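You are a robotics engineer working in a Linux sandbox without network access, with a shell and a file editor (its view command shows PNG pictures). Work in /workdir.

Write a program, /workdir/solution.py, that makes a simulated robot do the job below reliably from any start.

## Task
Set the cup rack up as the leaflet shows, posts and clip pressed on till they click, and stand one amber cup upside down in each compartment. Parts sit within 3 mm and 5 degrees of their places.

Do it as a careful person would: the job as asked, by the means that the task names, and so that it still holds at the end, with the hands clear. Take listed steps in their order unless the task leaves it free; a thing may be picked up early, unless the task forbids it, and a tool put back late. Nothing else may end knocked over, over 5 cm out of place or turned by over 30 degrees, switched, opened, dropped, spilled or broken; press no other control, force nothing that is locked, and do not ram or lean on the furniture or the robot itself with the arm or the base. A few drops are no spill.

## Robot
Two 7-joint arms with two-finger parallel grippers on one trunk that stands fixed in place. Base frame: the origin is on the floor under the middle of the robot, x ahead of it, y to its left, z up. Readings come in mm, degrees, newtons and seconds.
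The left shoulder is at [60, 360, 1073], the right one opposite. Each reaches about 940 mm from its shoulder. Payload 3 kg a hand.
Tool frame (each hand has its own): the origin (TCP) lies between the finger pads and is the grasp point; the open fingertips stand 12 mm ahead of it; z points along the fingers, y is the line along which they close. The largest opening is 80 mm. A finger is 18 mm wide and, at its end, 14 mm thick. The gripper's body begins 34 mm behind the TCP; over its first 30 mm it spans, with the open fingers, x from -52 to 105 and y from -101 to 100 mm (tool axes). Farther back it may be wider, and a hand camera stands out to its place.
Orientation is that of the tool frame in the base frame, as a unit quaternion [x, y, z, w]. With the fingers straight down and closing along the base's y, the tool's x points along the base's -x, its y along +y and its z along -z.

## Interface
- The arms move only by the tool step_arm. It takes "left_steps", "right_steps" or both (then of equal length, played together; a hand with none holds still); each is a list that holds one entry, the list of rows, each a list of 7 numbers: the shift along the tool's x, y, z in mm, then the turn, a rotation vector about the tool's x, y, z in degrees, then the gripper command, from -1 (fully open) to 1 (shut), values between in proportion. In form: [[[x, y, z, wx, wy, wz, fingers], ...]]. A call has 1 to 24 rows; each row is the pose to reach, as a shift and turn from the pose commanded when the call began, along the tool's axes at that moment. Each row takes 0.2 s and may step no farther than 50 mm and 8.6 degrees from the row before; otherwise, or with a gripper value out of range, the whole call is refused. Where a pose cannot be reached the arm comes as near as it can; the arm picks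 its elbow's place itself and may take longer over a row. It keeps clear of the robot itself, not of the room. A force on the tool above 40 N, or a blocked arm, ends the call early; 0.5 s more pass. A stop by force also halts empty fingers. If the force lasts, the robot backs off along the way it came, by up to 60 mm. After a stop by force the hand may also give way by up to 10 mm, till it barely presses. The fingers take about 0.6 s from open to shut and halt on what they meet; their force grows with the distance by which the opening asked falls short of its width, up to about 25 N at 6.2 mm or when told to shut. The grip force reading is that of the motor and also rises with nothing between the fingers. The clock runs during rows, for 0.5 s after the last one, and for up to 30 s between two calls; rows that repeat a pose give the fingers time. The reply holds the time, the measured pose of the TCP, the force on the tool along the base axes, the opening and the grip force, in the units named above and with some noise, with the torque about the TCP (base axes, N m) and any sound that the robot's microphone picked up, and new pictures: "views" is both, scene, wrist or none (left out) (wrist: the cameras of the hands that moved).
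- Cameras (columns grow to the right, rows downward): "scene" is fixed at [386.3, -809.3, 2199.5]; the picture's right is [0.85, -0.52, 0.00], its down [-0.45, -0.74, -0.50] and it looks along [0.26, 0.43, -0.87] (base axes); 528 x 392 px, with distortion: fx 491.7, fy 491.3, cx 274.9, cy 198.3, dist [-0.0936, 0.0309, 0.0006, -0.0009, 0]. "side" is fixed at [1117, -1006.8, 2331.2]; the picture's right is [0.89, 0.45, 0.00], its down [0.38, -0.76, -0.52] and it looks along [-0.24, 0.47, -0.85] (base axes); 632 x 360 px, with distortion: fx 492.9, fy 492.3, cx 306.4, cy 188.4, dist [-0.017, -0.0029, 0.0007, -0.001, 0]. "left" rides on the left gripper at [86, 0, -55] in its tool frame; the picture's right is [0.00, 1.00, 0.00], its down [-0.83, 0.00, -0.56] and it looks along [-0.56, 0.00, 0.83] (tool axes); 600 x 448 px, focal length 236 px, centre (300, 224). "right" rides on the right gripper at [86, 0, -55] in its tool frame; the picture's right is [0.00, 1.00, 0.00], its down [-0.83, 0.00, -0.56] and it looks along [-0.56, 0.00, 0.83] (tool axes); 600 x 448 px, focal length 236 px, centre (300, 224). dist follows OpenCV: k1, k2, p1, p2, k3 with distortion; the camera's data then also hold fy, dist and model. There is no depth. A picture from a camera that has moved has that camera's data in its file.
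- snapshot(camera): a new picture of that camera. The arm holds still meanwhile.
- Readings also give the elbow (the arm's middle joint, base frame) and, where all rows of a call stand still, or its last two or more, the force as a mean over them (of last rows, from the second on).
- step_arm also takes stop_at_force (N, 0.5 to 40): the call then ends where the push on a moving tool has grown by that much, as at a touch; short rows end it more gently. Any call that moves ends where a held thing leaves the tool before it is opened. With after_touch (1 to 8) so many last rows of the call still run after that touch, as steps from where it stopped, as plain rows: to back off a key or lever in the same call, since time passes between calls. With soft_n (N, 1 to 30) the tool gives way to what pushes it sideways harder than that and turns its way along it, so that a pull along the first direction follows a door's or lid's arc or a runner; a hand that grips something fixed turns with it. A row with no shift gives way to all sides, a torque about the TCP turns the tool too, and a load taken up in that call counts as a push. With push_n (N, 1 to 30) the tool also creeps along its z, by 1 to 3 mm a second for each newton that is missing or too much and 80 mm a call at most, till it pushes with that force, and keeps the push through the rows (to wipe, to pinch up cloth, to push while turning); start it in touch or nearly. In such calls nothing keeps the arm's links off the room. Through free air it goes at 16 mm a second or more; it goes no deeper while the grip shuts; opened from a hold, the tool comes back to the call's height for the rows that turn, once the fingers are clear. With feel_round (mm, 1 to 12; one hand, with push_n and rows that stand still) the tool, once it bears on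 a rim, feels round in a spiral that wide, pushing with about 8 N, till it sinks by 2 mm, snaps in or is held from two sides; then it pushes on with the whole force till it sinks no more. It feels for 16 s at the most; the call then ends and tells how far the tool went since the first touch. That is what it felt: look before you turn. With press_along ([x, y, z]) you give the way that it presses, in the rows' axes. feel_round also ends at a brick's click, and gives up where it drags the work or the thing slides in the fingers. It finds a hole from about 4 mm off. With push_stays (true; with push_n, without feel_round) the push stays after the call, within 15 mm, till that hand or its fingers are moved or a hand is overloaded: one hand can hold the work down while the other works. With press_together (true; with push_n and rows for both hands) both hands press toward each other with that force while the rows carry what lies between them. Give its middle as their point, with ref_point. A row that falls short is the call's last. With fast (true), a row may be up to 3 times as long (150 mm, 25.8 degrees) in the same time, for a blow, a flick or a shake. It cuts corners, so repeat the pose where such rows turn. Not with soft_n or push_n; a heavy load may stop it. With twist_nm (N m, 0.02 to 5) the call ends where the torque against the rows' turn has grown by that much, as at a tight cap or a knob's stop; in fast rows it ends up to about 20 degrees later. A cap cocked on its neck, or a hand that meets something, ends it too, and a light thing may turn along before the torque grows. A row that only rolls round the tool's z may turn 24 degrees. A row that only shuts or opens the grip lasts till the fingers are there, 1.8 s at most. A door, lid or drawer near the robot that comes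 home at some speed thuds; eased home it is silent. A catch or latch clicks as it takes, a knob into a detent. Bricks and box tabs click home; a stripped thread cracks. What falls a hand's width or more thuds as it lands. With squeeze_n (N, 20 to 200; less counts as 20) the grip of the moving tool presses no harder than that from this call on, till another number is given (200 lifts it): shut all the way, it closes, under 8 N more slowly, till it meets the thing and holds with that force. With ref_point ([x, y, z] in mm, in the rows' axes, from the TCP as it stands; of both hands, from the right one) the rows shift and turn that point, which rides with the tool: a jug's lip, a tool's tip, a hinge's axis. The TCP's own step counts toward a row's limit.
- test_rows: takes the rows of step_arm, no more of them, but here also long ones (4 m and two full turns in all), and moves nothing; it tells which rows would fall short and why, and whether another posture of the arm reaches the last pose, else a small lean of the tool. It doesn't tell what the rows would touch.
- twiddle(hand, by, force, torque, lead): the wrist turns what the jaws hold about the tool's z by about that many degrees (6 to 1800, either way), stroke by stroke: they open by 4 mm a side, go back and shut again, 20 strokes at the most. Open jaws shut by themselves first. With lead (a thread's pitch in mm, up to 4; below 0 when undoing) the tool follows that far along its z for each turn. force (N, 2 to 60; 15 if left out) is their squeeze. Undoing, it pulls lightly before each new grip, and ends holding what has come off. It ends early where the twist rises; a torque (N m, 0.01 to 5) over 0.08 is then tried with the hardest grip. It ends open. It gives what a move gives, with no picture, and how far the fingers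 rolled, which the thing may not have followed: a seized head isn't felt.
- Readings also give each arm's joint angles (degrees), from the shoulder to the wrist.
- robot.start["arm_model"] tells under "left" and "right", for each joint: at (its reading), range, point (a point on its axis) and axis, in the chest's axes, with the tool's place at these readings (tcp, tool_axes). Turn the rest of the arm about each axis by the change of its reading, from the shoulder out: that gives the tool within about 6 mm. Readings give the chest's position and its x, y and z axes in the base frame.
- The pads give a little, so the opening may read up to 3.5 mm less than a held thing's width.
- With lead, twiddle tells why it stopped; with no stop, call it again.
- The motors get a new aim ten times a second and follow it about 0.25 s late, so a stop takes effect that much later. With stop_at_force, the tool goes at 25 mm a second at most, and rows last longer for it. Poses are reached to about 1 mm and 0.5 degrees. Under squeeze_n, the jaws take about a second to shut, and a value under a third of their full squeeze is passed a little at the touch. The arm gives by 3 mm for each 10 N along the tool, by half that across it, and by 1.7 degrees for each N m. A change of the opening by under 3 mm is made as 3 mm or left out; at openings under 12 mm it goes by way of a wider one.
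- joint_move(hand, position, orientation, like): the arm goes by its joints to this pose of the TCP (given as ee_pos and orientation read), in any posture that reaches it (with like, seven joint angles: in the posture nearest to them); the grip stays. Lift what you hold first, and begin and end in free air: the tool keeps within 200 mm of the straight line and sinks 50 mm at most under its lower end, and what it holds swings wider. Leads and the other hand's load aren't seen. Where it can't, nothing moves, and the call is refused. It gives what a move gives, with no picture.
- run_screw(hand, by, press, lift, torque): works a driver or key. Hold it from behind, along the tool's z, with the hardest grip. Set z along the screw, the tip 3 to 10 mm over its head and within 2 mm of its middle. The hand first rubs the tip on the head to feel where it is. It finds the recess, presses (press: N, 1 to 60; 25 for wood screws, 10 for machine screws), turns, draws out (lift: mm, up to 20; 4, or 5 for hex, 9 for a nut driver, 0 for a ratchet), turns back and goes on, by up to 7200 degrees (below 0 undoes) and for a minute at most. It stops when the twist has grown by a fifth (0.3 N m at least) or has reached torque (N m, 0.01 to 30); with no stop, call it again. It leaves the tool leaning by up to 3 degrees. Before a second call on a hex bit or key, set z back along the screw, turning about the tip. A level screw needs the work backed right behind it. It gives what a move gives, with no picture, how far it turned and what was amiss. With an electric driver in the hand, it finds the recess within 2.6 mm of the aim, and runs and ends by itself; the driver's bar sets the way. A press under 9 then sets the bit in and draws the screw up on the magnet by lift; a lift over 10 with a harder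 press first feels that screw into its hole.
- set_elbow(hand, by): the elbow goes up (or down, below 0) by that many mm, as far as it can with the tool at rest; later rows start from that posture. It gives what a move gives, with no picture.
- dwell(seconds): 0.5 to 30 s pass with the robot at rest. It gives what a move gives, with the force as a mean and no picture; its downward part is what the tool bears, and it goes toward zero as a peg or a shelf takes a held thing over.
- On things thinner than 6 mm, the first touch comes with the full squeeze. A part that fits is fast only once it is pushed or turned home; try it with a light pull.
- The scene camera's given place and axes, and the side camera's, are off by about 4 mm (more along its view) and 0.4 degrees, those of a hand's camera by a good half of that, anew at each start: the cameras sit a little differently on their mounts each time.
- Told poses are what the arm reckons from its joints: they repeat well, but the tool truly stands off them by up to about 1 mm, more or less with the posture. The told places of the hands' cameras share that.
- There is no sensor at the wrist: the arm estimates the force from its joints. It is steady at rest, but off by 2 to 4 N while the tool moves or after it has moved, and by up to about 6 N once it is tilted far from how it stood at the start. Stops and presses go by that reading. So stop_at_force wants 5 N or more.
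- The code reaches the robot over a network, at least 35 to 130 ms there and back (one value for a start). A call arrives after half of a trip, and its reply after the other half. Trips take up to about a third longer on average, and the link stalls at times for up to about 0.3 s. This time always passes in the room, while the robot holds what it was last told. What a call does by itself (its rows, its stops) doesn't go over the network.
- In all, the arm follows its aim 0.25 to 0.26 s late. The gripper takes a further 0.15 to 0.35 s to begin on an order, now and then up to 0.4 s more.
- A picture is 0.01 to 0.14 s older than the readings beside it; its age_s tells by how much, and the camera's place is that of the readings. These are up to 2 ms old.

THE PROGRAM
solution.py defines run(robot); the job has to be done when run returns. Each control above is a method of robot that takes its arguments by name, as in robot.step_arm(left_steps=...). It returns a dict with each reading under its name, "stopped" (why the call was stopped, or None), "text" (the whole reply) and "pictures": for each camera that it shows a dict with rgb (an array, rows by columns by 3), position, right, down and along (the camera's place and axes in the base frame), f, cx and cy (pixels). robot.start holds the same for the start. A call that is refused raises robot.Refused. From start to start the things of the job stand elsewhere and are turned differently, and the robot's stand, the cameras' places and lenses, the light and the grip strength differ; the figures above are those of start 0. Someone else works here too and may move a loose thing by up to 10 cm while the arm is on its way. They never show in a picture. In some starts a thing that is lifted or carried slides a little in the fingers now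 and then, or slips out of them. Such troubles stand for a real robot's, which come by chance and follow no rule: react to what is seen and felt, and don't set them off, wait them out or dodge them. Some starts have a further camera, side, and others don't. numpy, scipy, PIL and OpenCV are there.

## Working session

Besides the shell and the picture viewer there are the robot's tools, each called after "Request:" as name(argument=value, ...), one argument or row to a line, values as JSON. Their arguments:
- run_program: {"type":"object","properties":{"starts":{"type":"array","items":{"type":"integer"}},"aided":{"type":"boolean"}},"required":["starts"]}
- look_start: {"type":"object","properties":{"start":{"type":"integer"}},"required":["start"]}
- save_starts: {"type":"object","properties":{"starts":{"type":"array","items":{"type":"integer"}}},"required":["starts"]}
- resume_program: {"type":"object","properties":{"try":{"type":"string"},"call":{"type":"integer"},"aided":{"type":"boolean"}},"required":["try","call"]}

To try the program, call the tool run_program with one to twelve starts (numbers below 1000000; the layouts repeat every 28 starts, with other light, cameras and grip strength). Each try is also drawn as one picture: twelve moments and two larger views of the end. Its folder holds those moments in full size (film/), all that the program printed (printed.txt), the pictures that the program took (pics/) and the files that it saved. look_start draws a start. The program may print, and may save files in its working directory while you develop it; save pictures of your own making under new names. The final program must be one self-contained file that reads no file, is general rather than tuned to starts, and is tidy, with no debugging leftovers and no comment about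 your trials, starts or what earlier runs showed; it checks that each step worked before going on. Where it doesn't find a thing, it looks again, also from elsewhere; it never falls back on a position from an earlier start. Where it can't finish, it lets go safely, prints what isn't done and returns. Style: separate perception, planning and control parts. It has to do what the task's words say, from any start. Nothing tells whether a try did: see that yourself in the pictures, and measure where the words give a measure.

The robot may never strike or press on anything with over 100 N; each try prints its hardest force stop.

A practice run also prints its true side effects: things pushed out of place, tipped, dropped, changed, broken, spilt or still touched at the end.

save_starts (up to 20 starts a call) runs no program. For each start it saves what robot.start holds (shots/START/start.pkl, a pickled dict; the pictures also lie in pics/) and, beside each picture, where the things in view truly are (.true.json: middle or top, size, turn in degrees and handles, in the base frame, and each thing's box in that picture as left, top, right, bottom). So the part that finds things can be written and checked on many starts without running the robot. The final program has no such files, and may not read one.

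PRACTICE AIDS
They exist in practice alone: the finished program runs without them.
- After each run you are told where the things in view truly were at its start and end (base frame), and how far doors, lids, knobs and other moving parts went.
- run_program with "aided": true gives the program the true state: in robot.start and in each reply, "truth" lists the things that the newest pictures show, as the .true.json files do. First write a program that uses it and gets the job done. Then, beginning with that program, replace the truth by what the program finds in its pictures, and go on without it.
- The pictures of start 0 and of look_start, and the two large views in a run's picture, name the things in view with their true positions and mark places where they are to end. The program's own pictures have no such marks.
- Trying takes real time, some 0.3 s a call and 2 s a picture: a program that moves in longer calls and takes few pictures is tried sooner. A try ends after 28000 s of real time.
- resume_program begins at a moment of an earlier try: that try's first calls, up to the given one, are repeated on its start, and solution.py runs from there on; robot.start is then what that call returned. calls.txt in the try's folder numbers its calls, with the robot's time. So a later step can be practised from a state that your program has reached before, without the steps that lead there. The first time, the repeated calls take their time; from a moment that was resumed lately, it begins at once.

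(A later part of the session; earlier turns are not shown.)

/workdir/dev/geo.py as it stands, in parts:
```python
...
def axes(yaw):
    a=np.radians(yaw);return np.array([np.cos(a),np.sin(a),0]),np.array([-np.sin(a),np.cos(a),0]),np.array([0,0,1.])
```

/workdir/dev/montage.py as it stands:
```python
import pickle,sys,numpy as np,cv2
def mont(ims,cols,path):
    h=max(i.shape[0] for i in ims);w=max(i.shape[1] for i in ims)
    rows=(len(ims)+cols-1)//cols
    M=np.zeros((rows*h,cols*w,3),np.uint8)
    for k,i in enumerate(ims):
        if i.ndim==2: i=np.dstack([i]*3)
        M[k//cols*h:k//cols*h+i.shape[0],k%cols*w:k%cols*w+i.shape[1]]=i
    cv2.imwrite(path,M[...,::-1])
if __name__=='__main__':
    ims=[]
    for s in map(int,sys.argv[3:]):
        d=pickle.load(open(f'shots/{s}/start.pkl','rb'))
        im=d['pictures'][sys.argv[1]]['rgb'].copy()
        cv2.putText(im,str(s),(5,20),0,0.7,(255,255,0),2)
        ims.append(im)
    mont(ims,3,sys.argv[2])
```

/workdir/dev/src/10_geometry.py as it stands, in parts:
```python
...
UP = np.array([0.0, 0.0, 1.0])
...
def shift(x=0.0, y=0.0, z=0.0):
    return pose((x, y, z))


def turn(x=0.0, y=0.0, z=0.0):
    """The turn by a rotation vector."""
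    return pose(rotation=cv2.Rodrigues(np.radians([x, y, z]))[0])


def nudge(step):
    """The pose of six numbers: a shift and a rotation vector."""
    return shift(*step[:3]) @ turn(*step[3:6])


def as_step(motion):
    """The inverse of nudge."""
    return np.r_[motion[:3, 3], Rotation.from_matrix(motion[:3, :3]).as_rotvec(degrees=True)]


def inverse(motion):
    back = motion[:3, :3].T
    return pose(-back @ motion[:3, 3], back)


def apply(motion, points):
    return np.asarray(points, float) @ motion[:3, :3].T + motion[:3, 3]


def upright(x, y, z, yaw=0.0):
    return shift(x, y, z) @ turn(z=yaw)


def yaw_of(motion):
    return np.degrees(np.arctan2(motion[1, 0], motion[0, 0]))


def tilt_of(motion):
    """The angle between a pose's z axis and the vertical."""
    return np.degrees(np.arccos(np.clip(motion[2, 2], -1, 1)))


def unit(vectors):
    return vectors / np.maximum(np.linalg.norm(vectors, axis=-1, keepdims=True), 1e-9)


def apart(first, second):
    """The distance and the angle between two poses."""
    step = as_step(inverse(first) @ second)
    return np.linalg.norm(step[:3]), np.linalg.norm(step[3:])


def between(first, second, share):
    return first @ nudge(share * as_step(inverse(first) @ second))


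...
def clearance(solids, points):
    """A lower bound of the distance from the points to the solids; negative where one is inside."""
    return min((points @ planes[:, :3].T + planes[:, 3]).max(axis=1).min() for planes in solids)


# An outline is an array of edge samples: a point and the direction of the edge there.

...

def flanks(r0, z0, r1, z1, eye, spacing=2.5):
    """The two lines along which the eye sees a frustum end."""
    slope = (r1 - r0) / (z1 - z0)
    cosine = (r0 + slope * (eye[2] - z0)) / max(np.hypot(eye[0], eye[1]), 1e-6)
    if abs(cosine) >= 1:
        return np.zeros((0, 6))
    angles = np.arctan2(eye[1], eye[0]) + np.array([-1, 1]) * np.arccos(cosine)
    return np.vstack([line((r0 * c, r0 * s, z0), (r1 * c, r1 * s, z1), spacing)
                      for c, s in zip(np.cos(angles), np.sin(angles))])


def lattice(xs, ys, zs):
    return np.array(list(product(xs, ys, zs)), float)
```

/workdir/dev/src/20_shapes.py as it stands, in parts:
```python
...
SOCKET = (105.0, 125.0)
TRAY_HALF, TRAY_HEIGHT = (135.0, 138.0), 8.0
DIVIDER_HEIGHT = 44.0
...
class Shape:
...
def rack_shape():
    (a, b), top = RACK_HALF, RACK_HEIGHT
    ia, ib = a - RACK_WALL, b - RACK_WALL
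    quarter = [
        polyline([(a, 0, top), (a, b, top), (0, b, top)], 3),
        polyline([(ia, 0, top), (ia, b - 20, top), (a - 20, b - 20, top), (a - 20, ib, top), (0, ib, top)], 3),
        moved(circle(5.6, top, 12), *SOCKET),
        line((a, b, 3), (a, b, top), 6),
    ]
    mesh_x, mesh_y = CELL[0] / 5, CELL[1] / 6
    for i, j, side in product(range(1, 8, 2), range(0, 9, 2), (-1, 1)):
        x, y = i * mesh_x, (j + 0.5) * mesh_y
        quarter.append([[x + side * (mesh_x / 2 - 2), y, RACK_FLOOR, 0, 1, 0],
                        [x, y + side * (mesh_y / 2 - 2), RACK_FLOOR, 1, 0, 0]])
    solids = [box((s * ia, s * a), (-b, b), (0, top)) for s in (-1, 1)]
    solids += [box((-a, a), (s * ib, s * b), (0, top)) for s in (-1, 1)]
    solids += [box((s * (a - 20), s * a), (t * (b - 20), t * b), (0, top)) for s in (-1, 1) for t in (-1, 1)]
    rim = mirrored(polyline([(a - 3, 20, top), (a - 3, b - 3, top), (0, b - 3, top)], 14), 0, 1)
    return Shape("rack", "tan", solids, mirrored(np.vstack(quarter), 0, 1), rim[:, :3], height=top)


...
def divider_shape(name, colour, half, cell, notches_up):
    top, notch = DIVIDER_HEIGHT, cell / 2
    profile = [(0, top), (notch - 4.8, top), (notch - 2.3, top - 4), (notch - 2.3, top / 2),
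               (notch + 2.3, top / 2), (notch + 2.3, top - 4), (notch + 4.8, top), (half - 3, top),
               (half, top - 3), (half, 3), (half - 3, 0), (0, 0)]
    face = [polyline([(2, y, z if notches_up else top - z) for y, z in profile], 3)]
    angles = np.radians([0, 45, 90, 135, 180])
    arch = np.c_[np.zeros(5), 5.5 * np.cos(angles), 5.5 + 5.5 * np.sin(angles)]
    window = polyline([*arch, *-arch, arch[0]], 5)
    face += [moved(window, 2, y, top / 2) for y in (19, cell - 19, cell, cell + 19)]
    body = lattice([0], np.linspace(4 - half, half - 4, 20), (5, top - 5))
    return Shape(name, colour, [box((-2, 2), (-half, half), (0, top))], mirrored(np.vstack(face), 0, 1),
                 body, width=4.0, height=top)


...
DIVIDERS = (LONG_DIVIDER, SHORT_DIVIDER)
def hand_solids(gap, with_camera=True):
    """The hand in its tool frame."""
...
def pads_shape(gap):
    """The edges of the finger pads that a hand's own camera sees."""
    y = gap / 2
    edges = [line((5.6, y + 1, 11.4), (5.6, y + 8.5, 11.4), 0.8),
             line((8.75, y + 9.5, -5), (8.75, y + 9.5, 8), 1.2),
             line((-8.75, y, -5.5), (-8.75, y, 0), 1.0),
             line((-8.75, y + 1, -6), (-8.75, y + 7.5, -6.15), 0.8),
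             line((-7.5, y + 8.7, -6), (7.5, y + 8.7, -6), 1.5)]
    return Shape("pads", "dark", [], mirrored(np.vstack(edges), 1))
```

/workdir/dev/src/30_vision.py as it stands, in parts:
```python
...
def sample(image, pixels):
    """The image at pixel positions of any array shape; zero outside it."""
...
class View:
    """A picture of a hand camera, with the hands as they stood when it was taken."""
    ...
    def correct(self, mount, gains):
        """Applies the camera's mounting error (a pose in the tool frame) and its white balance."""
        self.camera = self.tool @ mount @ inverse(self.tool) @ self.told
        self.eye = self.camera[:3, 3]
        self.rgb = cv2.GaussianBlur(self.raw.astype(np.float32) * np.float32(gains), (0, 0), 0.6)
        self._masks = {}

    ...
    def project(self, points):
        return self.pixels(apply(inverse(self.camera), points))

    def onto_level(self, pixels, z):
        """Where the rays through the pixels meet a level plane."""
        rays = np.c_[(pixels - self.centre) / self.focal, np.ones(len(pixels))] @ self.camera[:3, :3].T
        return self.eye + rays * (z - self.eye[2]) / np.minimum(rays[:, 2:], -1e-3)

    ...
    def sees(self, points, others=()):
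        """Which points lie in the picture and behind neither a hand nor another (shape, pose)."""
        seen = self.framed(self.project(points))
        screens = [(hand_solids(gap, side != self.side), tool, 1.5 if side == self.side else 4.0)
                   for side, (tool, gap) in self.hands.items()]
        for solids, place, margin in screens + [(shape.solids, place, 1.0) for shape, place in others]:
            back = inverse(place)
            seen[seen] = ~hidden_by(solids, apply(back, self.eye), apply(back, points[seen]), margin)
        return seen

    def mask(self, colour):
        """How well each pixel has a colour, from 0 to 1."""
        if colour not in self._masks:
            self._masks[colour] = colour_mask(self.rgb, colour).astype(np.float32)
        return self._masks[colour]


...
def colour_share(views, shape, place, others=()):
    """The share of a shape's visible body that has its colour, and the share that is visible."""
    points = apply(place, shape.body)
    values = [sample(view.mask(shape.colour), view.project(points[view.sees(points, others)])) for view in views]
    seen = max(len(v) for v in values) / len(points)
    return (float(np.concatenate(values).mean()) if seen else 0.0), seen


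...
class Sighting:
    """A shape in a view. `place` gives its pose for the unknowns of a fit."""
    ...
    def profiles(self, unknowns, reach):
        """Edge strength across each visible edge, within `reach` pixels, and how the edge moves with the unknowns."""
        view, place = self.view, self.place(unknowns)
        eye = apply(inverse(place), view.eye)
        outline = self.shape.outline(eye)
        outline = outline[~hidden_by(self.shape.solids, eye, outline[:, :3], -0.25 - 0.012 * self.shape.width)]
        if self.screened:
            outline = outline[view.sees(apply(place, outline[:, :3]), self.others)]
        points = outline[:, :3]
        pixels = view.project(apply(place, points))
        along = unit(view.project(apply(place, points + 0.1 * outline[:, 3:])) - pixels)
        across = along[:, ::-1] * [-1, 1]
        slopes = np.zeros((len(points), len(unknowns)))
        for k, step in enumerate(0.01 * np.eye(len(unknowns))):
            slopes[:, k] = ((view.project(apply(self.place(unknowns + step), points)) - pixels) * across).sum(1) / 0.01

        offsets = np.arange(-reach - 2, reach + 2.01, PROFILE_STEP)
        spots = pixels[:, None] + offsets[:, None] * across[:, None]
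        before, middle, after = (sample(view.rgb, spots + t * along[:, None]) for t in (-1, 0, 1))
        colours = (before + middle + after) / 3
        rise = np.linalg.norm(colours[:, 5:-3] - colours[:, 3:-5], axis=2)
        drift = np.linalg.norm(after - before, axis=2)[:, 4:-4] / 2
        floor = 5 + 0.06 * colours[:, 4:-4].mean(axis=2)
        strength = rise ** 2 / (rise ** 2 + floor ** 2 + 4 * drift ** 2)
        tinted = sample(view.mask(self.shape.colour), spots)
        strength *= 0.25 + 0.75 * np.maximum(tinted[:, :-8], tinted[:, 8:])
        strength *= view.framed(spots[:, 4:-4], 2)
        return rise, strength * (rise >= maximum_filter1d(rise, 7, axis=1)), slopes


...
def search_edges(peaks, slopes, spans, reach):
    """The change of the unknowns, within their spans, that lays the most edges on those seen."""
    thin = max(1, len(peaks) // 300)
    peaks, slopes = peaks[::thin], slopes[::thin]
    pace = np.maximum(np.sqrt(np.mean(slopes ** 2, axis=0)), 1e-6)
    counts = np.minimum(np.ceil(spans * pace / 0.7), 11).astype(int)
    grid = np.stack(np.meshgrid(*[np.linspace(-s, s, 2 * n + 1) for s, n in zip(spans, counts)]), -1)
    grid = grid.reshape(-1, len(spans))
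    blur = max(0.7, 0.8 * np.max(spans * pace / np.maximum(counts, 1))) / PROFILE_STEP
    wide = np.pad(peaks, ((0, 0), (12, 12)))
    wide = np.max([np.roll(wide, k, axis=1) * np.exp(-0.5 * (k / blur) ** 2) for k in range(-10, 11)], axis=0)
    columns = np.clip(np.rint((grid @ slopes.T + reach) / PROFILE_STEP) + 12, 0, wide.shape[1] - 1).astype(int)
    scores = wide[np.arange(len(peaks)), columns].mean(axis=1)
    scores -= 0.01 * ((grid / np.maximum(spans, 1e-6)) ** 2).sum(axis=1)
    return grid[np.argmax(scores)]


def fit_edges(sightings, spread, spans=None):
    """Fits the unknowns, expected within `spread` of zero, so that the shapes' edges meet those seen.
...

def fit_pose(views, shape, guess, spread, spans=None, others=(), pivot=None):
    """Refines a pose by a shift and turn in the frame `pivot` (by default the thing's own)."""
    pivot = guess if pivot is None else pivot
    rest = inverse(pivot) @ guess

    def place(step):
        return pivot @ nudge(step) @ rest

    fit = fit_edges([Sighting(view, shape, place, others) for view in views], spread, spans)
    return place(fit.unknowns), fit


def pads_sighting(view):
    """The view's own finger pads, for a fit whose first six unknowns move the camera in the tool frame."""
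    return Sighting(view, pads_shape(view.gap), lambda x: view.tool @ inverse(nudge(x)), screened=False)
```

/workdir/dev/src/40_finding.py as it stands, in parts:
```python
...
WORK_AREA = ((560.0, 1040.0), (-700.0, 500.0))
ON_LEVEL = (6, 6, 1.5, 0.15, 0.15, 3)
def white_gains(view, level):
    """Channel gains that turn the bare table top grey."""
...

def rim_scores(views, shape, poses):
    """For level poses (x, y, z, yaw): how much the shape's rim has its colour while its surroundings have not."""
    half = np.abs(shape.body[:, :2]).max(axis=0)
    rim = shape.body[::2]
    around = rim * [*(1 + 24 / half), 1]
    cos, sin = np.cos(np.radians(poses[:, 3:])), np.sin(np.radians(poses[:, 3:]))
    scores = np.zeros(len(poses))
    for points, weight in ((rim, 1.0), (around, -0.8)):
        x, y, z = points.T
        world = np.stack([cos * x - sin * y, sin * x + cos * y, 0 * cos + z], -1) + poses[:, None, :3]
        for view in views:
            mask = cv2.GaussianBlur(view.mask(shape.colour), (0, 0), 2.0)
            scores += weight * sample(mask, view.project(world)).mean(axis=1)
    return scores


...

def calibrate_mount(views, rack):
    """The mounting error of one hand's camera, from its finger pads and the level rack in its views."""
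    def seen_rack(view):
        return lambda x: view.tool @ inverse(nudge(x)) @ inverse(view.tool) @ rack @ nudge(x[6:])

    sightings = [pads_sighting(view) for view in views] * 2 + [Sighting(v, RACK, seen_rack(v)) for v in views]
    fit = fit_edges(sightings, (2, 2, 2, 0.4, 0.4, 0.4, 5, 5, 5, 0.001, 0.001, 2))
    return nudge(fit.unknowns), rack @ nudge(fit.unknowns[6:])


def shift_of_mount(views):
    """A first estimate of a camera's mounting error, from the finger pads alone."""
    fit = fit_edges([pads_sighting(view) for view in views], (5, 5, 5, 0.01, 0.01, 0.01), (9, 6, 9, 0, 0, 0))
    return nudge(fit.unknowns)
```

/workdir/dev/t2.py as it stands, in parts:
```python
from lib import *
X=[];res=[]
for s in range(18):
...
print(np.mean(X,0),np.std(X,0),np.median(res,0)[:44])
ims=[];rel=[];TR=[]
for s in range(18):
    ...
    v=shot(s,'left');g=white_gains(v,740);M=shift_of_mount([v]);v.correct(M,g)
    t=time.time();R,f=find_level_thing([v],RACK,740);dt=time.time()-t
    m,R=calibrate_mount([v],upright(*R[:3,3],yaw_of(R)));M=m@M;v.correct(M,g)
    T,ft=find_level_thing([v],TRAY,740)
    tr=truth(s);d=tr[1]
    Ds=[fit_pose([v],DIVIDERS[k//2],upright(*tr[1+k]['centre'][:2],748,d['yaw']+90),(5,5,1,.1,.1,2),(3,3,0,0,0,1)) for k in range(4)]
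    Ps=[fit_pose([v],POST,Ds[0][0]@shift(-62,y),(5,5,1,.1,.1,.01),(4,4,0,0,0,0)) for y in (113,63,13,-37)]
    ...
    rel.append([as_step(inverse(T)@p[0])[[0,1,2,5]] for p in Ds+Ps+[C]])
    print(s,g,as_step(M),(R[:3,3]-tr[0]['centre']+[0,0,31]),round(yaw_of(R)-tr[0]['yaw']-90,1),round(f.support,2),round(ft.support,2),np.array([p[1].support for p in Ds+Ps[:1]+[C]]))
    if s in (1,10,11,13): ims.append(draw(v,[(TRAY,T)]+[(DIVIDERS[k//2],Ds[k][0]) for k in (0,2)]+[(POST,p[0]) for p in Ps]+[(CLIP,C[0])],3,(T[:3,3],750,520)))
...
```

View /workdir/dev/a.png

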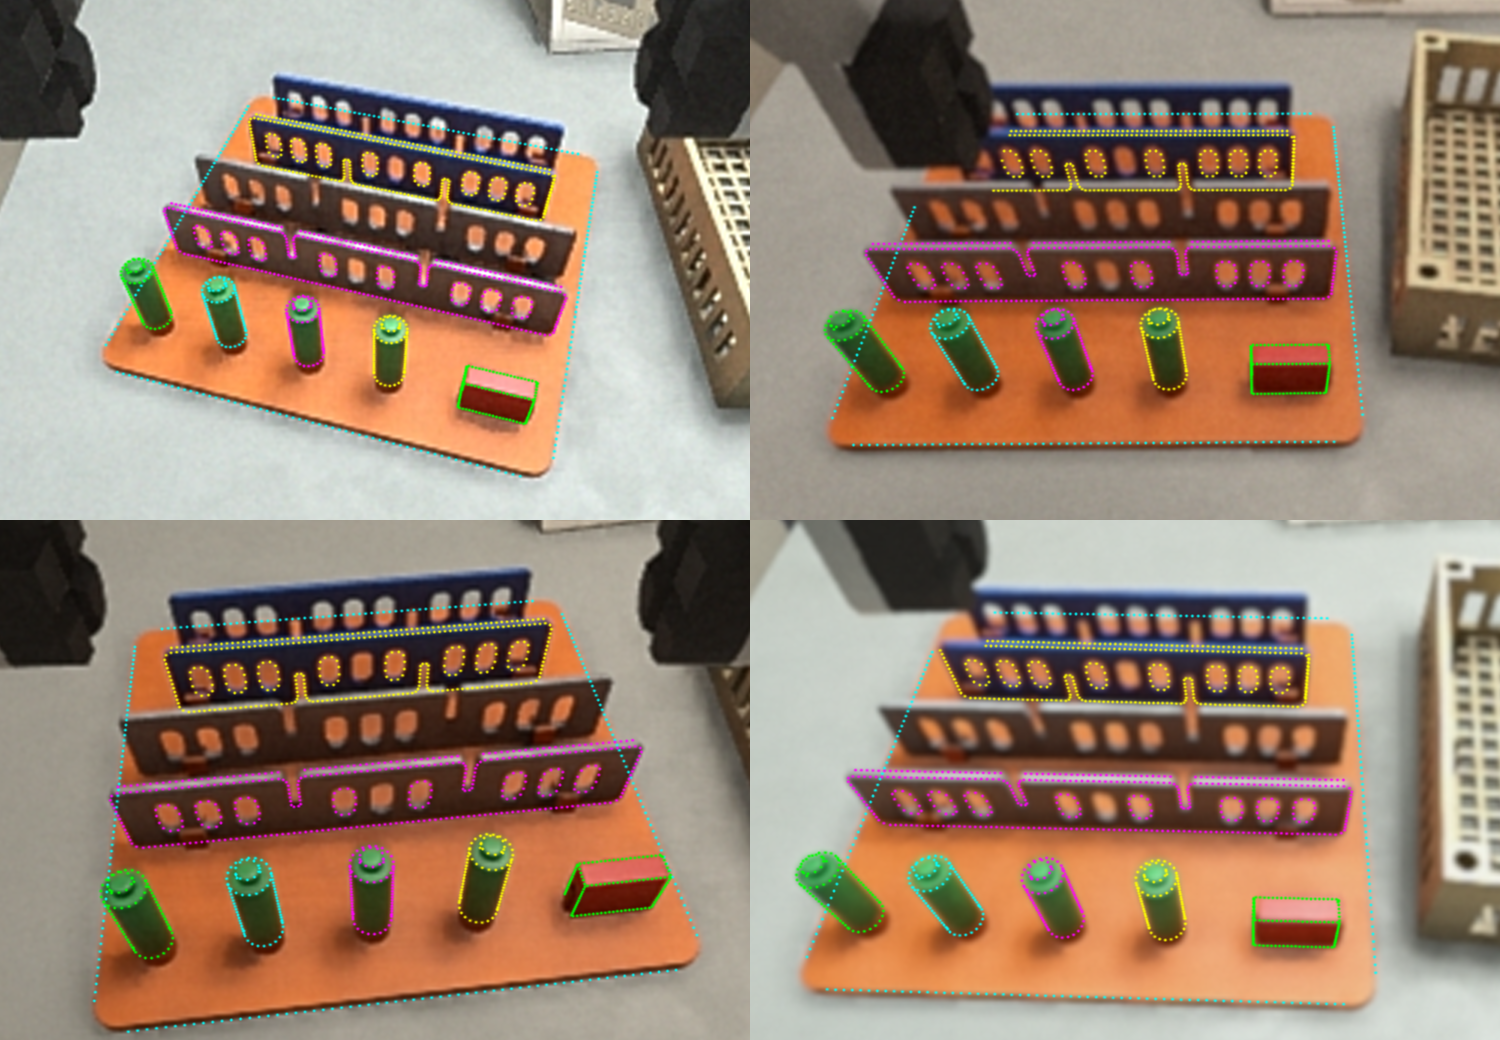

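```bash
cd /workdir/dev && python3 - <<'E'
s=open('src/40_finding.py').read()
a=s.index('def rim_scores');b=s.index('def calibrate_mount')
s=s[:a]+'''def evidence(view, colour, level):
    """Per pixel: above zero where it has the colour, below where it has not, zero where a hand hides the table."""
    rows, columns = np.mgrid[4:view.raw.shape[0]:8, 4:view.raw.shape[1]:8]
    clear = view.sees(view.onto_level(np.c_[columns.ravel(), rows.ravel()], level)).reshape(rows.shape)
    clear = cv2.resize(clear.astype(np.float32), view.raw.shape[1::-1])
    return cv2.GaussianBlur((view.mask(colour) - 0.5) * clear, (0, 0), 1.5)


def rim_scores(maps, shape, poses, border):
    """For level poses (x, y, z, yaw): how much the shape's rim has its colour while a border round it has not."""
    cos, sin = np.cos(np.radians(poses[:, 3:])), np.sin(np.radians(poses[:, 3:]))

    def placed(points):
        x, y, z = points.T
        return np.stack([cos * x - sin * y, sin * x + cos * y, 0 * cos + z], -1) + poses[:, None, :3]

    rim = shape.body[::2]
    around = rim * [*(1 + border / np.abs(rim[:, :2]).max(axis=0)), 1]
    rings = [placed(points) for points in (rim, around, around * [1, 1, 0])]
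    scores = np.zeros(len(poses))
    for view, image in maps:
        on_rim, by_rim, by_foot = (sample(image, view.project(ring)) for ring in rings)
        scores += (on_rim - np.minimum(by_rim, by_foot)).mean(axis=1)
    return scores


def find_level_thing(views, members, level, others=(), yaws=np.arange(-42, 43, 6.0)):
    """Searches the work area for the rack or the tray, the first of the members. Returns its pose and the fit."""
    shape = members[0][0]
    maps = [(view, evidence(view, shape.colour, level)) for view in views]
    xs, ys = [np.arange(low + 70, high - 70, 14) for low, high in WORK_AREA]
    poses = np.array(list(product(xs, ys, [level], yaws)))
    scores = rim_scores(maps, shape, poses, 24)
    peaks = np.flatnonzero(scores >= maximum_filter(scores.reshape(len(xs), len(ys), -1), 3).ravel())
    fine = np.array(list(product(np.arange(-21, 22, 3), np.arange(-21, 22, 3), [0], np.arange(-6, 6.1, 1.5))))
    results = []
    for peak in peaks[np.argsort(-scores[peaks])[:3]]:
        near = poses[peak] + fine
        guess = upright(*near[np.argmax(rim_scores(maps, shape, near, 10))])
        for spans in ((10, 10, 0, 0, 0, 3), (4, 4, 4, 0, 0, 0)):
            guess, fit = fit_pose(views, members, guess, ON_LEVEL, spans, others)
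        results.append((guess, fit))
    return max(results, key=lambda result: result[1].support * min(1, result[1].edges / 150))


'''+s[b:]
open('src/40_finding.py','w').write(s)
s=open('src/30_vision.py').read()
a=s.index('def fit_pose');b=s.index('def pads_sighting')
s=s[:a]+'''def alone(shape):
    return [(shape, np.eye(4))]


def placed_at(place, members):
    return [(shape, place @ own) for shape, own in members]


def fit_pose(views, members, guess, spread, spans=None, others=(), pivot=None):
    """Refines the pose of a rigid group of (shape, pose in the group).

    The unknowns are a shift and a turn in the frame `pivot`, by default the group's own.
    """
    pivot = guess if pivot is None else pivot
    rest = inverse(pivot) @ guess
    sightings = []
    for k, (shape, own) in enumerate(members):
        screens = [*others, *placed_at(guess, members[:k] + members[k + 1:])]
        sightings += [Sighting(view, shape, lambda step, tail=rest @ own: pivot @ nudge(step) @ tail, screens)
                      for view in views]
    fit = fit_edges(sightings, spread, spans)
    return pivot @ nudge(fit.unknowns) @ rest, fit


'''+s[b:]
s=s.replace("[(shape.solids, place, 1.0) for shape, place in others]","[(shape.solids, place, 0.5) for shape, place in others]")
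open('src/30_vision.py','w').write(s)
s=open('src/20_shapes.py').read()
s=s.replace("(135.0, 138.0), 8.0","(130.0, 136.0), 8.0")
open('src/20_shapes.py','w').write(s)
s=open('t2.py').read()
s=s[s.index('ims=[];rel'):]
for n in ('RACK,740','TRAY,740','POST,Ds','CLIP,Ds'): s=s.replace('[v],'+n,'[v],alone('+n.replace(',','),'))
s=s.replace("[v],DIVIDERS[k//2],","[v],alone(DIVIDERS[k//2]),").replace("print(s,g,as_step(M),","print(s,").replace(",np.array([p[1].support for p in Ds+Ps[:1]+[C]])","")
open('t2.py','w').write("from lib import *\n"+s)
E
python3 t2.py
```

```text
0 [-49.95   5.64  -1.22] 0.0 0.26 0.37
1 [-0.08  0.84  1.  ] 0.1 0.54 0.39
2 [-0.36  0.51  0.67] 0.3 0.61 0.41
3 [ 1.77  0.68 -0.12] -0.1 0.52 0.39
4 [-0.16  0.24  0.83] -0.1 0.55 0.45
5 [ 0.93 -0.52  0.72] 0.0 0.64 0.35
6 [-1.35 -1.01 -0.16] 0.1 0.53 0.39
8 [ 0.95  0.17 -0.03] 0.6 0.67 0.38
9 [ 1.08  0.06 -1.37] -0.3 0.6 0.45
10 [ 1.63  1.89 -0.37] 0.4 0.54 0.47
11 [  2.15 -10.76  -3.36] 0.7 0.43 0.41
13 [ 0.16 -0.66  0.49] 0.5 0.35 0.29
14 [ 0.44 -0.53  0.07] -0.1 0.6 0.45
15 [-5.24  1.44  0.83] 0.0 0.31 0.39
16 [-1.21  0.33 -1.82] -0.4 0.59 0.55
17 [-5.38  0.6  -0.67] 0.3 0.32 0.36
[[-29.51   3.77   8.6   -0.  ]
 [ 18.56   3.78   8.54  -0.  ]
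 [ 66.72   3.83   8.7   -0.1 ]
 [115.46   3.8    8.59  -0.03]
 [-91.79 116.08   8.38  -0.  ]
 [-91.58  66.26   8.43  -0.  ]
 [-91.53  15.99   8.48  -0.  ]
 [-91.43 -34.18   8.49  -0.  ]
 [-91.27 -98.3    8.68   0.04]] [2.57 3.91 2.75 0.17] 0.49120092391967773
```

```bash
cd /workdir/dev && python3 - <<'E'
s=open('src/10_geometry.py').read()
a=s.index('# An outline is');b=s.index('def flanks')
s=s[:a]+'''# An outline is an array of edge samples: a point, the direction of the edge there, and the
# direction toward its brighter side (zero where that depends on what lies behind).

def line(start, end, spacing=4.0, bright=(0, 0, 0)):
    start, end = np.array(start, float), np.array(end, float)
    count = max(1, round(np.linalg.norm(end - start) / spacing))
    shares = (np.arange(count)[:, None] + 0.5) / count
    return np.c_[start + shares * (end - start), np.tile([*unit(end - start), *bright], (count, 1))]


def polyline(corners, spacing=4.0, bright=(0, 0, 0)):
    return np.vstack([line(a, b, spacing, bright) for a, b in zip(corners, corners[1:])])


def circle(radius, z, count, bright_outside=0):
    angles = np.linspace(0, 2 * np.pi, count, endpoint=False)
    outward = np.c_[np.cos(angles), np.sin(angles), np.zeros(count)]
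    return np.c_[radius * outward + z * UP, np.cross(UP, outward), bright_outside * outward]


def moved(outline, x=0.0, y=0.0, z=0.0):
    return outline + np.r_[x, y, z, np.zeros(6)]


def mirrored(outline, *axes):
    """The outline with its mirror images across the given axes."""
    for axis in axes:
        flip = np.ones(9)
        flip[axis::3] = -1
        outline = np.vstack([outline, outline * flip])
    return outline


'''+s[b:].replace("np.zeros((0, 6))","np.zeros((0, 9))")
open('src/10_geometry.py','w').write(s)
s=open('src/20_shapes.py').read()
s=s.replace("(130.0, 136.0), 8.0","(137.0, 140.0), 8.0")
s=s.replace("""        polyline([(ia, 0, top), (ia, b - 20, top), (a - 20, b - 20, top), (a - 20, ib, top), (0, ib, top)], 3),
        moved(circle(5.6, top, 12), *SOCKET),""","""        polyline([(ia, 0, top), (ia, b - 20, top), (a - 20, b - 20, top), (a - 20, ib, top), (0, ib, top)], 3,
                 bright=(1, 1, 0)),
        moved(circle(5.6, top, 12, bright_outside=1), *SOCKET),""")
s=s.replace("RACK_FLOOR, 0, 1, 0]","RACK_FLOOR, 0, 1, 0, side, 0, 0]").replace("RACK_FLOOR, 1, 0, 0]","RACK_FLOOR, 1, 0, 0, 0, side, 0]")
a=s.index('    edges = [line((5.6');b=s.index('    return Shape("pads"')
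s=s[:a]+'''    edges = [line((5.6, y + 1, 11.4), (5.6, y + 8.5, 11.4), 0.8, (0, 0, 1)),
             line((8.75, y + 9.5, -5), (8.75, y + 9.5, 8), 1.2, (0, 1, 0)),
             line((-8.75, y + 0.1, -5.5), (-8.75, y + 0.1, 0), 1.0, (0, -1, 0)),
             line((-8.75, y + 1, -6.1), (-8.75, y + 7.5, -6.25), 0.8, (-1, 0, 0)),
             line((-7.5, y + 8.7, -6), (7.5, y + 8.7, -6), 1.5, (0, 1, 0))]
'''+s[b:]
s=s.replace("for y in (19, cell - 19, cell, cell + 19)]","for y in (19, cell - 19, cell, cell + 19)]\n    face.append(moved(window[window[:, 1] > 0], 2, 0, top / 2))")
open('src/20_shapes.py','w').write(s)
s=open('src/30_vision.py').read()
s=s.replace("outline[:, 3:])) - pixels)\n        across = along[:, ::-1] * [-1, 1]\n","outline[:, 3:6])) - pixels)\n        across = along[:, ::-1] * [-1, 1]\n        brighter = ((view.project(apply(place, points + 0.1 * outline[:, 6:])) - pixels) * across).sum(axis=1)\n")
s=s.replace("""        rise = np.linalg.norm(colours[:, 5:-3] - colours[:, 3:-5], axis=2)
""","""        steps = colours[:, 5:-3] - colours[:, 3:-5]
        rise = np.linalg.norm(steps, axis=2) * (steps.sum(axis=2) * brighter[:, None] >= -1e-6)
""")
s=s.replace("counts = np.minimum(np.ceil(spans * pace / 0.7), 11).astype(int)","counts = np.minimum(np.ceil(spans * pace / 0.7), 15000 ** (1 / np.count_nonzero(spans)) // 2).astype(int)")
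open('src/30_vision.py','w').write(s)
s=open('src/40_finding.py').read()
s=s.replace("((10, 10, 0, 0, 0, 3), (4, 4, 4, 0, 0, 0))","((8, 8, 0, 0, 0, 3), (32, 32, 0, 0, 0, 0), (17, 17, 0, 0, 0, 0), (4, 4, 4, 0, 0, 0))")
open('src/40_finding.py','w').write(s)
E
python3 t2.py
```

```text
0 [ 0.87 -0.62  0.25] -0.4 0.55 0.42
1 [-0.05  0.83  1.01] 0.1 0.58 0.5
2 [-0.47  0.39  0.57] 0.3 0.61 0.51
3 [ 1.9   0.79 -0.03] -0.1 0.54 0.52
4 [-0.14  0.23  0.76] -0.1 0.57 0.56
5 [ 1.01 -0.5   0.77] 0.0 0.66 0.53
6 [-1.27 -0.9  -0.27] 0.1 0.55 0.52
8 [0.93 0.19 0.06] 0.6 0.68 0.5
9 [ 1.19  0.1  -1.26] -0.3 0.61 0.59
10 [ 1.69  1.88 -0.3 ] 0.4 0.55 0.53
11 [ 0.7  -1.59 -0.83] 0.5 0.58 0.53
13 [ 0.14 -0.63  0.37] 0.4 0.35 0.32
14 [ 0.35 -0.51  0.19] -0.1 0.62 0.57
15 [1.91 1.72 0.5 ] 0.1 0.5 0.5
16 [-1.22  0.34 -1.91] -0.5 0.6 0.52
17 [ 0.86  0.6  -1.13] 0.3 0.45 0.46
[[ -36.53   -0.01    8.5     0.  ]
 [  11.53    0.02    8.45   -0.04]
 [  59.72   -0.06    8.43   -0.09]
 [ 108.7     0.      8.49   -0.06]
 [ -98.58  112.56    8.15    0.  ]
 [ -98.46   62.37    8.21    0.  ]
 [ -98.48   12.32    8.23    0.  ]
 [ -98.42  -37.8     8.26    0.  ]
 [ -98.17 -102.06    8.58    0.04]] [2.47 0.91 0.41 0.18] 0.7096619606018066
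```

```bash
cd /workdir/dev
cat > src/50_world.py <<'E'
# ======================================================================================
# What is known of the table
# ======================================================================================

@dataclass(eq=False)
class Seat:
    """A place in the rack, given in the rack's frame."""
    name: str
    shape: Shape
    place: np.ndarray


def leaflet_seats():
    """The places in the order of the leaflet's steps."""
    depths, sides = {1: "far", 0: "middle", -1: "near"}, {1: "left", 0: "middle", -1: "right"}
    seats = [Seat(f"{depths[i]} long divider", LONG_DIVIDER, upright(i * CELL[0] / 2, 0, RACK_FLOOR))
             for i in (1, -1)]
    seats += [Seat(f"{sides[j]} short divider", SHORT_DIVIDER, upright(0, j * CELL[1] / 2, RACK_FLOOR, 90))
              for j in (1, -1)]
    seats += [Seat(f"{depths[i]} {sides[j]} post", POST, upright(i * SOCKET[0], j * SOCKET[1], RACK_HEIGHT - POST_PEG))
              for i, j in ((1, -1), (1, 1), (-1, 1), (-1, -1))]
    seats.append(Seat("clip", CLIP, upright(RACK_WALL / 2 - RACK_HALF[0], 0, RACK_HEIGHT - CLIP_LEGS)))
    seats += [Seat(f"{depths[i]} {sides[j]} cup", CUP, upright(i * (CELL[0] + 0.4), j * (CELL[1] + 0.4), RACK_FLOOR))
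              for i in (1, 0, -1) for j in (1, 0, -1)]
    return seats


TRAY_STANDS = ([(LONG_DIVIDER, shift(x, 0, TRAY_HEIGHT)) for x in (-36.5, 11.5)]
               + [(SHORT_DIVIDER, shift(x, 0, TRAY_HEIGHT)) for x in (59.5, 107.5)]
               + [(POST, shift(-98.5, y, TRAY_HEIGHT)) for y in (-37.7, 12.3, 62.3, 112.3)]
               + [(CLIP, shift(-98.5, -102, TRAY_HEIGHT))])


@dataclass(eq=False)
class Thing:
    """A thing whose pose `own` is given on its carrier (the rack or the tray), or else in the base frame."""
    shape: Shape
    own: np.ndarray
    carrier: "Thing" = None
    seat: Seat = None

    @property
    def pose(self):
        return self.own if self.carrier is None else self.carrier.pose @ self.own

    def put(self, place, carrier=None, seat=None):
        self.own = place if carrier is None else inverse(carrier.pose) @ place
        self.carrier, self.seat = carrier, seat


@dataclass
class World:
    level: float = TABLE_HEIGHT
    rack: Thing = None
    tray: Thing = None
    parts: list = field(default_factory=list)

    def things(self):
        return [thing for thing in (self.rack, self.tray, *self.parts) if thing]

    def load(self, carrier):
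        return [part for part in self.parts if part.carrier is carrier]

    def members(self, carrier, without=()):
        return alone(carrier.shape) + [(part.shape, part.own) for part in self.load(carrier) if part not in without]

    def others(self, *without):
        return [(thing.shape, thing.pose) for thing in self.things() if thing not in without]

    def filled(self, seat):
        return any(part.seat is seat for part in self.parts)


E
cat > src/60_planning.py <<'E'
# ======================================================================================
# Planning: reach, free room and grasps
# ======================================================================================

SHOULDERS = {"left": np.array([60.0, 360.0, 1073.0]), "right": np.array([60.0, -360.0, 1073.0])}
OTHER = {"left": "right", "right": "left"}
OUTWARD = {"left": 1, "right": -1}
ARM_LENGTH, WRIST_TO_TCP, WRIST_OFFSET = 719.0, 207.0, 88.0
CAMERA_PLACE, CAMERA_LEAN = np.array([86.0, 0.0, -55.0]), 34.0


def pointing(yaw, lean=0.0):
    """The tool looking along `yaw` with its fingers down, leant forward about their closing line."""
    return turn(z=yaw) @ turn(y=180 - lean)


def looking_at(target, yaw, elevation, distance):
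    """The tool pose whose camera looks down at the target by `elevation`, along `yaw`."""
    tool = pointing(yaw, 90 - elevation - CAMERA_LEAN)
    eye = apply(pose(target) @ turn(z=yaw) @ turn(y=elevation), (-distance, 0, 0))
    return pose(eye) @ tool @ pose(-CAMERA_PLACE)


def bearing(side, point):
    away = point - SHOULDERS[side]
    return np.degrees(np.arctan2(away[1], away[0]))


def spare_reach(side, tool):
    """By how much the arm is short of being stretched at a tool pose; negative where it cannot get there."""
    to_shoulder = apply(inverse(tool), SHOULDERS[side]) + [0, 0, WRIST_TO_TCP]
    roll = OUTWARD[side] * np.degrees(np.arctan2(to_shoulder[1], to_shoulder[0]))
    if not -85 < roll < 150:
        return -100.0
    return ARM_LENGTH - np.hypot(np.hypot(*to_shoulder[:2]) - WRIST_OFFSET, to_shoulder[2])


def obstacle_points(others):
    points = [apply(place, shape.edges[:, :3]) for shape, place in others]
    points += [apply(place, circle(r, z, 12)[:, :3]) for shape, place in others for r0, z0, r1, z1 in shape.rounds
               for r, z in np.linspace((r0, z0), (r1, z1), 2 + int((z1 - z0) / 10))]
    return np.vstack(points)


def free_room(tool, gap, obstacles, level):
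    """The room between the hand and the obstacle points or the table while it comes straight down to a pose."""
    solids = hand_solids(gap)
    corners = lattice((-9, 9), (-gap / 2 - 14, gap / 2 + 14), [12])
    corners = np.vstack([corners, lattice((-19, 19), (-101, 101), [-40]), lattice((-53, 100), (-20, 20), [-43])])
    lowest = apply(tool, corners)[:, 2].min()
    near = obstacles[(obstacles[:, 2] > lowest - 10) & (np.linalg.norm(obstacles - tool[:3, 3], axis=1) < 170)]
    if not len(near):
        return min(lowest - level, 10.0)
    swept = np.vstack([near - rise * UP for rise in (0, 12, 30)])
    return min(lowest - level, clearance(solids, apply(inverse(tool), swept)), 10.0)


@dataclass
class Transfer:
    """How a hand takes a part and brings it to a goal: the tool's poses there and the opening to come with."""
    side: str
    part: Thing
    take: np.ndarray
    leave: np.ndarray
    opening: float
    cost: float


def grasps(shape):
    """Tool poses in a standing part's frame, each with what speaks against it."""
    if shape in DIVIDERS:
        for offset, lean in product((0, 20, -20), (0, 6, 12, 18)):
            yield shift(0, offset, shape.height - 4) @ pointing(-90, lean), 0.1 * abs(offset) + 0.3 * lean
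    elif shape is CLIP:
        for lean in (0, 10, 20):
            yield shift(z=shape.height - 1) @ pointing(-90, lean), 0.3 * lean
    elif shape is POST:
        for lean in (0, 8, 16, 24, 32):
            yield shift(z=POST_SHOULDER - 6) @ pointing(0, lean) @ shift(z=-3), 0.3 * lean
    else:
        for lean in (0, 5, 10, 15, 20):
            yield shift(z=shape.height - 11) @ pointing(0, lean) @ shift(z=-3), 0.3 * lean


def spins(shape):
    """The turns about its own z that leave a shape as it is."""
    return [turn(z=angle) for angle in range(0, 360, 15 if shape.rounds else 180)]


def opening_for(shape):
    return shape.width + 14


def strain(side, tool, gap, obstacles, level):
    """What speaks against a tool pose; infinite where the hand cannot get there."""
    spare = spare_reach(side, tool)
    if spare < 8:
        return np.inf
    room = free_room(tool, gap, obstacles, level)
    if room < 1.5:
        return np.inf
    to_shoulder = apply(inverse(tool), SHOULDERS[side])
    roll = abs(np.degrees(np.arctan2(to_shoulder[1], to_shoulder[0])))
    return 0.4 * max(0, 30 - spare) + max(0, 8 - room) + 0.01 * roll


def plan_transfer(world, parts, goal, sides=("left", "right")):
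    """The easiest way to bring one of the parts to the goal pose with one grasp, or None."""
    best = None
    for part in parts:
        shape, opening = part.shape, opening_for(part.shape)
        obstacles = obstacle_points(world.others(part))
        for side, (grasp, cost) in product(sides, grasps(shape)):
            ends = []
            for place in (goal, part.pose):
                if cost < (best.cost if best else np.inf):
                    tools = [place @ spin @ grasp for spin in spins(shape)]
                    strains = [strain(side, tool, opening, obstacles, world.level) for tool in tools]
                    ends.append(tools[int(np.argmin(strains))])
                    cost += min(strains)
            if cost < (best.cost if best else np.inf):
                best = Transfer(side, part, ends[1], ends[0], opening, cost)
    return best


E
cat > src/70_arms.py <<'E'
# ======================================================================================
# Control: the arms
# ======================================================================================

MAX_ROWS = 24


class Arm:
    """One arm with its hand and camera, and their newest readings."""

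    def __init__(self, arms, side):
        self.arms, self.side = arms, side
        self.mount, self.gains = np.eye(4), np.ones(3)
        self.read(arms.robot.start)
        self.opening = self.gap

    def read(self, reply):
        rotation = Rotation.from_quat(reply[f"{self.side}_orientation"]).as_matrix()
        self.tool = pose(reply[f"{self.side}_ee_pos"], rotation)
        self.gap = reply[f"{self.side}_finger_gap"]
        self.force = np.array(reply[f"{self.side}_wrist_force"])

    def play(self, path, **options):
        """Runs through up to MAX_ROWS tool poses."""
        fingers = float(np.clip(1 - self.opening / 40, -1, 1))
        rows = [[*as_step(inverse(self.tool) @ tool).tolist(), fingers] for tool in path]
        return self.arms.call("step_arm", **{f"{self.side}_steps": [rows]}, **options)

    def move(self, *waypoints, pace=30.0, **options):
        """Goes straight from waypoint to waypoint by at most `pace` a row, easing in and out."""
        stations = [self.tool, *waypoints]
        lengths = [max(distance / pace, angle / 8.0, 1e-3) for distance, angle in map(apart, stations, waypoints)]
        path = []
        for k, length in enumerate(lengths):
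            speeds = [0.4] * (k == 0) + [1.0] * int(np.ceil(length - 0.4 * (k == 0) - 0.4)) + [0.4]
            path += [between(stations[k], stations[k + 1], share) for share in np.cumsum(speeds) / np.sum(speeds)]
        for piece in np.array_split(np.array(path), -(-len(path) // MAX_ROWS)):
            reply = self.play(piece, **options)
            if reply["stopped"] or apart(self.tool, piece[-1])[0] > 15:
                break
        return reply

    def rise(self, height, **options):
        return self.move(shift(z=height) @ self.tool, **options)

    def travel(self, goal, height, **options):
        """Goes to the goal with the TCP no lower than `height` on the way."""
        stations = [shift(z=height - tool[2, 3]) @ tool for tool in (self.tool, goal) if tool[2, 3] < height - 2]
        return self.move(*stations, goal, **options)

    def set_fingers(self, opening):
        self.opening = opening
        return self.play([self.tool] * 3)

    def look(self):
        picture = self.arms.robot.snapshot(camera=self.side)["pictures"][self.side]
        hands = {arm.side: (arm.tool, arm.gap) for arm in self.arms.values()}
        return View(picture, self.side, hands, self.mount, self.gains)


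class Arms(dict):
    """Both arms by their sides."""

    def __init__(self, robot):
        self.robot = robot
        super().__init__({side: Arm(self, side) for side in SHOULDERS})

    def call(self, control, **arguments):
        reply = getattr(self.robot, control)(**arguments)
        for arm in self.values():
            arm.read(reply)
        return reply


E
cat > devlog.py <<'E'


# ---- development logging ----
import pickle as _pk, time as _tm, sys as _sys, os as _os
np.set_printoptions(precision=2,suppress=True,linewidth=170)
_st={'n':0,'t0':_tm.time()}
def dbg(*a):
    with open('log.txt','a') as f: print(*a,file=f)
def _where():
    f=_sys._getframe(2);n=[]
    while f and f.f_code.co_name!='run':
        if f.f_code.co_name not in('play','move','rise','<listcomp>'): n.append(f.f_code.co_name)
        f=f.f_back
    return '/'.join(n[:2][::-1])
_call=Arms.call
def _c(self,control,**kw):
    r=_call(self,control,**kw);_st['n']+=1
    side='left' if 'left_steps' in kw or kw.get('hand')=='left' else 'right';a=self[side]
    extra={k:v for k,v in r.items() if v and not k.startswith(('left','right','chest')) and k not in('text','time','truth','pictures')}
    dbg(f"#{_st['n']} t={r['time']} w={_tm.time()-_st['t0']:.0f} {_where()} {side[0].upper()}",a.tool[:3,3],'gap',a.gap,'F',a.force,{k:v for k,v in kw.items() if 'steps' not in k} or '',extra or '')
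    return r
Arms.call=_c
_look=Arm.look
def _l(self):
    v=_look(self);_st['n']+=1
    _os.makedirs('views',exist_ok=True)
    w=_st.get('world')
    _pk.dump(dict(raw=cv2.imencode('.png',v.raw)[1],told=v.told,f=v.focal,side=v.side,hands=v.hands,mount=self.mount,gains=self.gains,
        things=[(t.shape.name,t.pose) for t in w.things()] if w else []),open(f"views/{_st['n']:03d}.pkl",'wb'))
    dbg(f"#{_st['n']} look {self.side} {_where()}")
    return v
Arm.look=_l
_winit=World.__init__
def _wi(self,*a,**k): _winit(self,*a,**k);_st.setdefault('world',self)
World.__init__=_wi
E
cat > build.sh <<'E'
#!/bin/bash
cd /workdir/dev; cat src/*.py "$@" > ../solution.py; python3 -m py_compile ../solution.py && rm -rf ../__pycache__
E
chmod +x build.sh
cat >> lib.py <<'E'
SH={s.name:s for s in (RACK,TRAY,POST,CLIP,CUP,*DIVIDERS)}
def rv(run,n):
    d=pickle.load(open(glob.glob(f'/workdir/runs/{run:03d}_*/views/{n:03d}.pkl')[0],'rb'))
    T=d['told'];p=dict(rgb=cv2.imdecode(d['raw'],1),position=T[:3,3],right=T[:3,0],down=T[:3,1],along=T[:3,2],f=d['f'],cx=300,cy=224)
    v=View(p,d['side'],d['hands'],d['mount'],d['gains']);v.things=[(SH[a],b) for a,b in d['things']];v.n=n;return v
E
cat > e4.py <<'E'
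def track(world,views,carrier,spans=(5,5,0,0,0,2)):
    old=carrier.own
    carrier.own,f=fit_pose(views,world.members(carrier),upright(*old[:2,3],world.level,yaw_of(old)),ON_LEVEL,spans,world.others(carrier,*world.load(carrier)))
    dbg('  track',carrier.shape.name,as_step(carrier.own),'d',as_step(inverse(old)@carrier.own),round(f.support,2),f.edges)
def run(robot):
    arms=Arms(robot);L,R=arms['left'],arms['right'];w=World()
    R.travel(looking_at((790,-130,770),10,70,290),960);vr=R.look()
    R.travel(looking_at((790,-130,770),50,45,380),960);vr2=R.look()
    L.travel(looking_at((790,-100,770),-45,55,330),960);vl=L.look()
    L.travel(looking_at((790,190,750),0,65,300),960);vl2=L.look()
    for a,vs in ((R,[vr,vr2]),(L,[vl,vl2])):
        a.mount=shift_of_mount(vs);a.gains=white_gains(vs[0],740)
        for v in vs:v.correct(a.mount,a.gains)
        P,f=find_level_thing(vs,alone(RACK),740)
        m,P=calibrate_mount(vs,upright(*P[:3,3],yaw_of(P)));a.mount=m@a.mount
        for v in vs:v.correct(a.mount,a.gains)
        dbg(as_step(a.mount),as_step(P),f.support)
    w.level=P[2,3];w.rack=Thing(RACK,P)
    T,f=find_level_thing([vl2],alone(TRAY)+TRAY_STANDS,w.level);w.tray=Thing(TRAY,T);dbg(as_step(T),f.support)
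    w.parts=[Thing(s,o,w.tray) for s,o in TRAY_STANDS]
    w.parts+=[Thing(CUP,upright(*t['centre'][:2],750)) for t in robot.start['truth'] if t['name']=='amber cup']
    # rack
    g=shift(-112,0,58)@pointing(90)
    R.opening=24;R.travel(shift(z=40)@P@g,900);track(w,[R.look()],w.rack)
    R.move(w.rack.pose@g,stop_at_force=10);R.set_fingers(0)
    goal=upright(695,-122,w.rack.pose[2,3],0);R.move(goal@g,pace=8);R.set_fingers(24);R.rise(70);w.rack.own=goal;track(w,[R.look()],w.rack)
    R.opening=80
    watch={'right':looking_at((695,-122,800),50,33,390),'left':looking_at((695,-122,800),-50,33,390)}
    park={'right':shift(500,-420,980)@pointing(20),'left':shift(470,420,980)@pointing(-20)}
    R.travel(watch['right'],900)
    # tray
    g=shift(-36.5,0,48)@pointing(-90)
    L.opening=20;L.travel(shift(z=60)@T@g,880);track(w,[L.look()],w.tray)
    L.move(w.tray.pose@g,stop_at_force=10);L.set_fingers(0)
    goal=w.tray.pose@shift(718-T[0,3]);L.move(goal@g,pace=8);L.set_fingers(20);L.rise(70);w.tray.own=goal;track(w,[L.look()],w.tray)
    for seat in leaflet_seats():
        sh=seat.shape
        tr=plan_transfer(w,[p for p in w.parts if p.shape is sh and not p.seat],w.rack.pose@seat.place)
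        dbg('==',seat.name,tr and (tr.side,tr.cost,180-tilt_of(tr.take),yaw_of(tr.take)-180,yaw_of(tr.leave)-180,spare_reach(tr.side,tr.take),spare_reach(tr.side,tr.leave)))
        A,B=arms[tr.side],arms[OTHER[tr.side]];part=tr.part
        B.opening=80
        if tr.side=='right' and sh is not CUP: B.travel(park['left'],900)
        elif apart(B.tool,watch[B.side])[0]>5: B.travel(watch[B.side],900)
        grasp=inverse(part.pose)@tr.take
        A.opening=tr.opening;A.travel(shift(z=45)@tr.take,890)
        v=A.look()
        if part.carrier: track(w,[v],part.carrier)
        P,f=fit_pose([v],alone(sh),part.pose,(2,2,1,.2,.2,.5),(3,3,0,0,0,0),w.others(part));dbg('  part',as_step(inverse(part.pose)@P),f.support,f.edges,colour_share([v],sh,P,w.others(part)))
        if sh is CUP: part.put(P)
        A.move(part.pose@grasp,stop_at_force=10);A.set_fingers(0)
        held=inverse(A.tool)@part.pose
        A.rise(25,pace=6)
        depth={POST:10,CLIP:16,CUP:56}.get(sh,56)
        hang=A.tool[2,3]-(A.tool@held)[2,3]
        A.travel(shift(z=depth+6)@tr.leave,hang+(865 if sh not in DIVIDERS else 825),pace=22)
        if apart(B.tool,watch[B.side])[0]>5: B.travel(watch[B.side],900)
        for it in range(2):
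            part.put(A.tool@held);va,vb=A.look(),B.look()
            track(w,[vb],w.rack);rb=w.rack.own;track(w,[va],w.rack)
            vb.camera=w.rack.own@inverse(rb)@vb.camera;vb.eye=vb.camera[:3,3]
            P,f=fit_pose([va,vb],alone(sh),part.pose,(3,1,3,1,4,1),(4,0,6,0,4,0),w.others(part),A.tool)
            dbg('  held',f.unknowns,round(f.support,2),f.edges,f.doubt)
            held=inverse(A.tool)@P
            goal=w.rack.pose@seat.place;sp=yaw_of(inverse(goal)@P)
            goal=goal@turn(z=sp if sh.rounds else 180*round(sp/180))
            dbg('  off',as_step(inverse(goal)@P))
            if it==0:
                t=goal@inverse(held);A.move(shift(z=depth+14)@t,shift(z=depth+4)@t,pace=5)
                if sh is CUP: break
        t=goal@inverse(held)
        A.move(shift(z=depth)@t,shift(z=-4)@t,pace=5,stop_at_force=8);dbg('  left',as_step(inverse(goal)@A.tool@held))
        if sh in (POST,CLIP):
            A.rise(-(A.tool[2,3]-t[2,3])-11,pace=1.5,stop_at_force=30);dbg('  left',as_step(inverse(goal)@A.tool@held))
            A.rise(6,pace=2)
        A.set_fingers(sh.width+10);A.rise(60,pace=15)
        part.put(goal,w.rack,seat)
        va=A.look();track(w,[va],w.rack)
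        P,f=fit_pose([va],alone(sh),part.pose,(2,2,3,1,1,1),(2,2,6,0,0,0),w.others(part));dbg('  seated',f.unknowns,round(f.support,2),f.edges)
    R.travel(looking_at((695,-122,770),0,75,280),950);R.look()
E
./build.sh devlog.py e4.py
```

```text
(no output)
```

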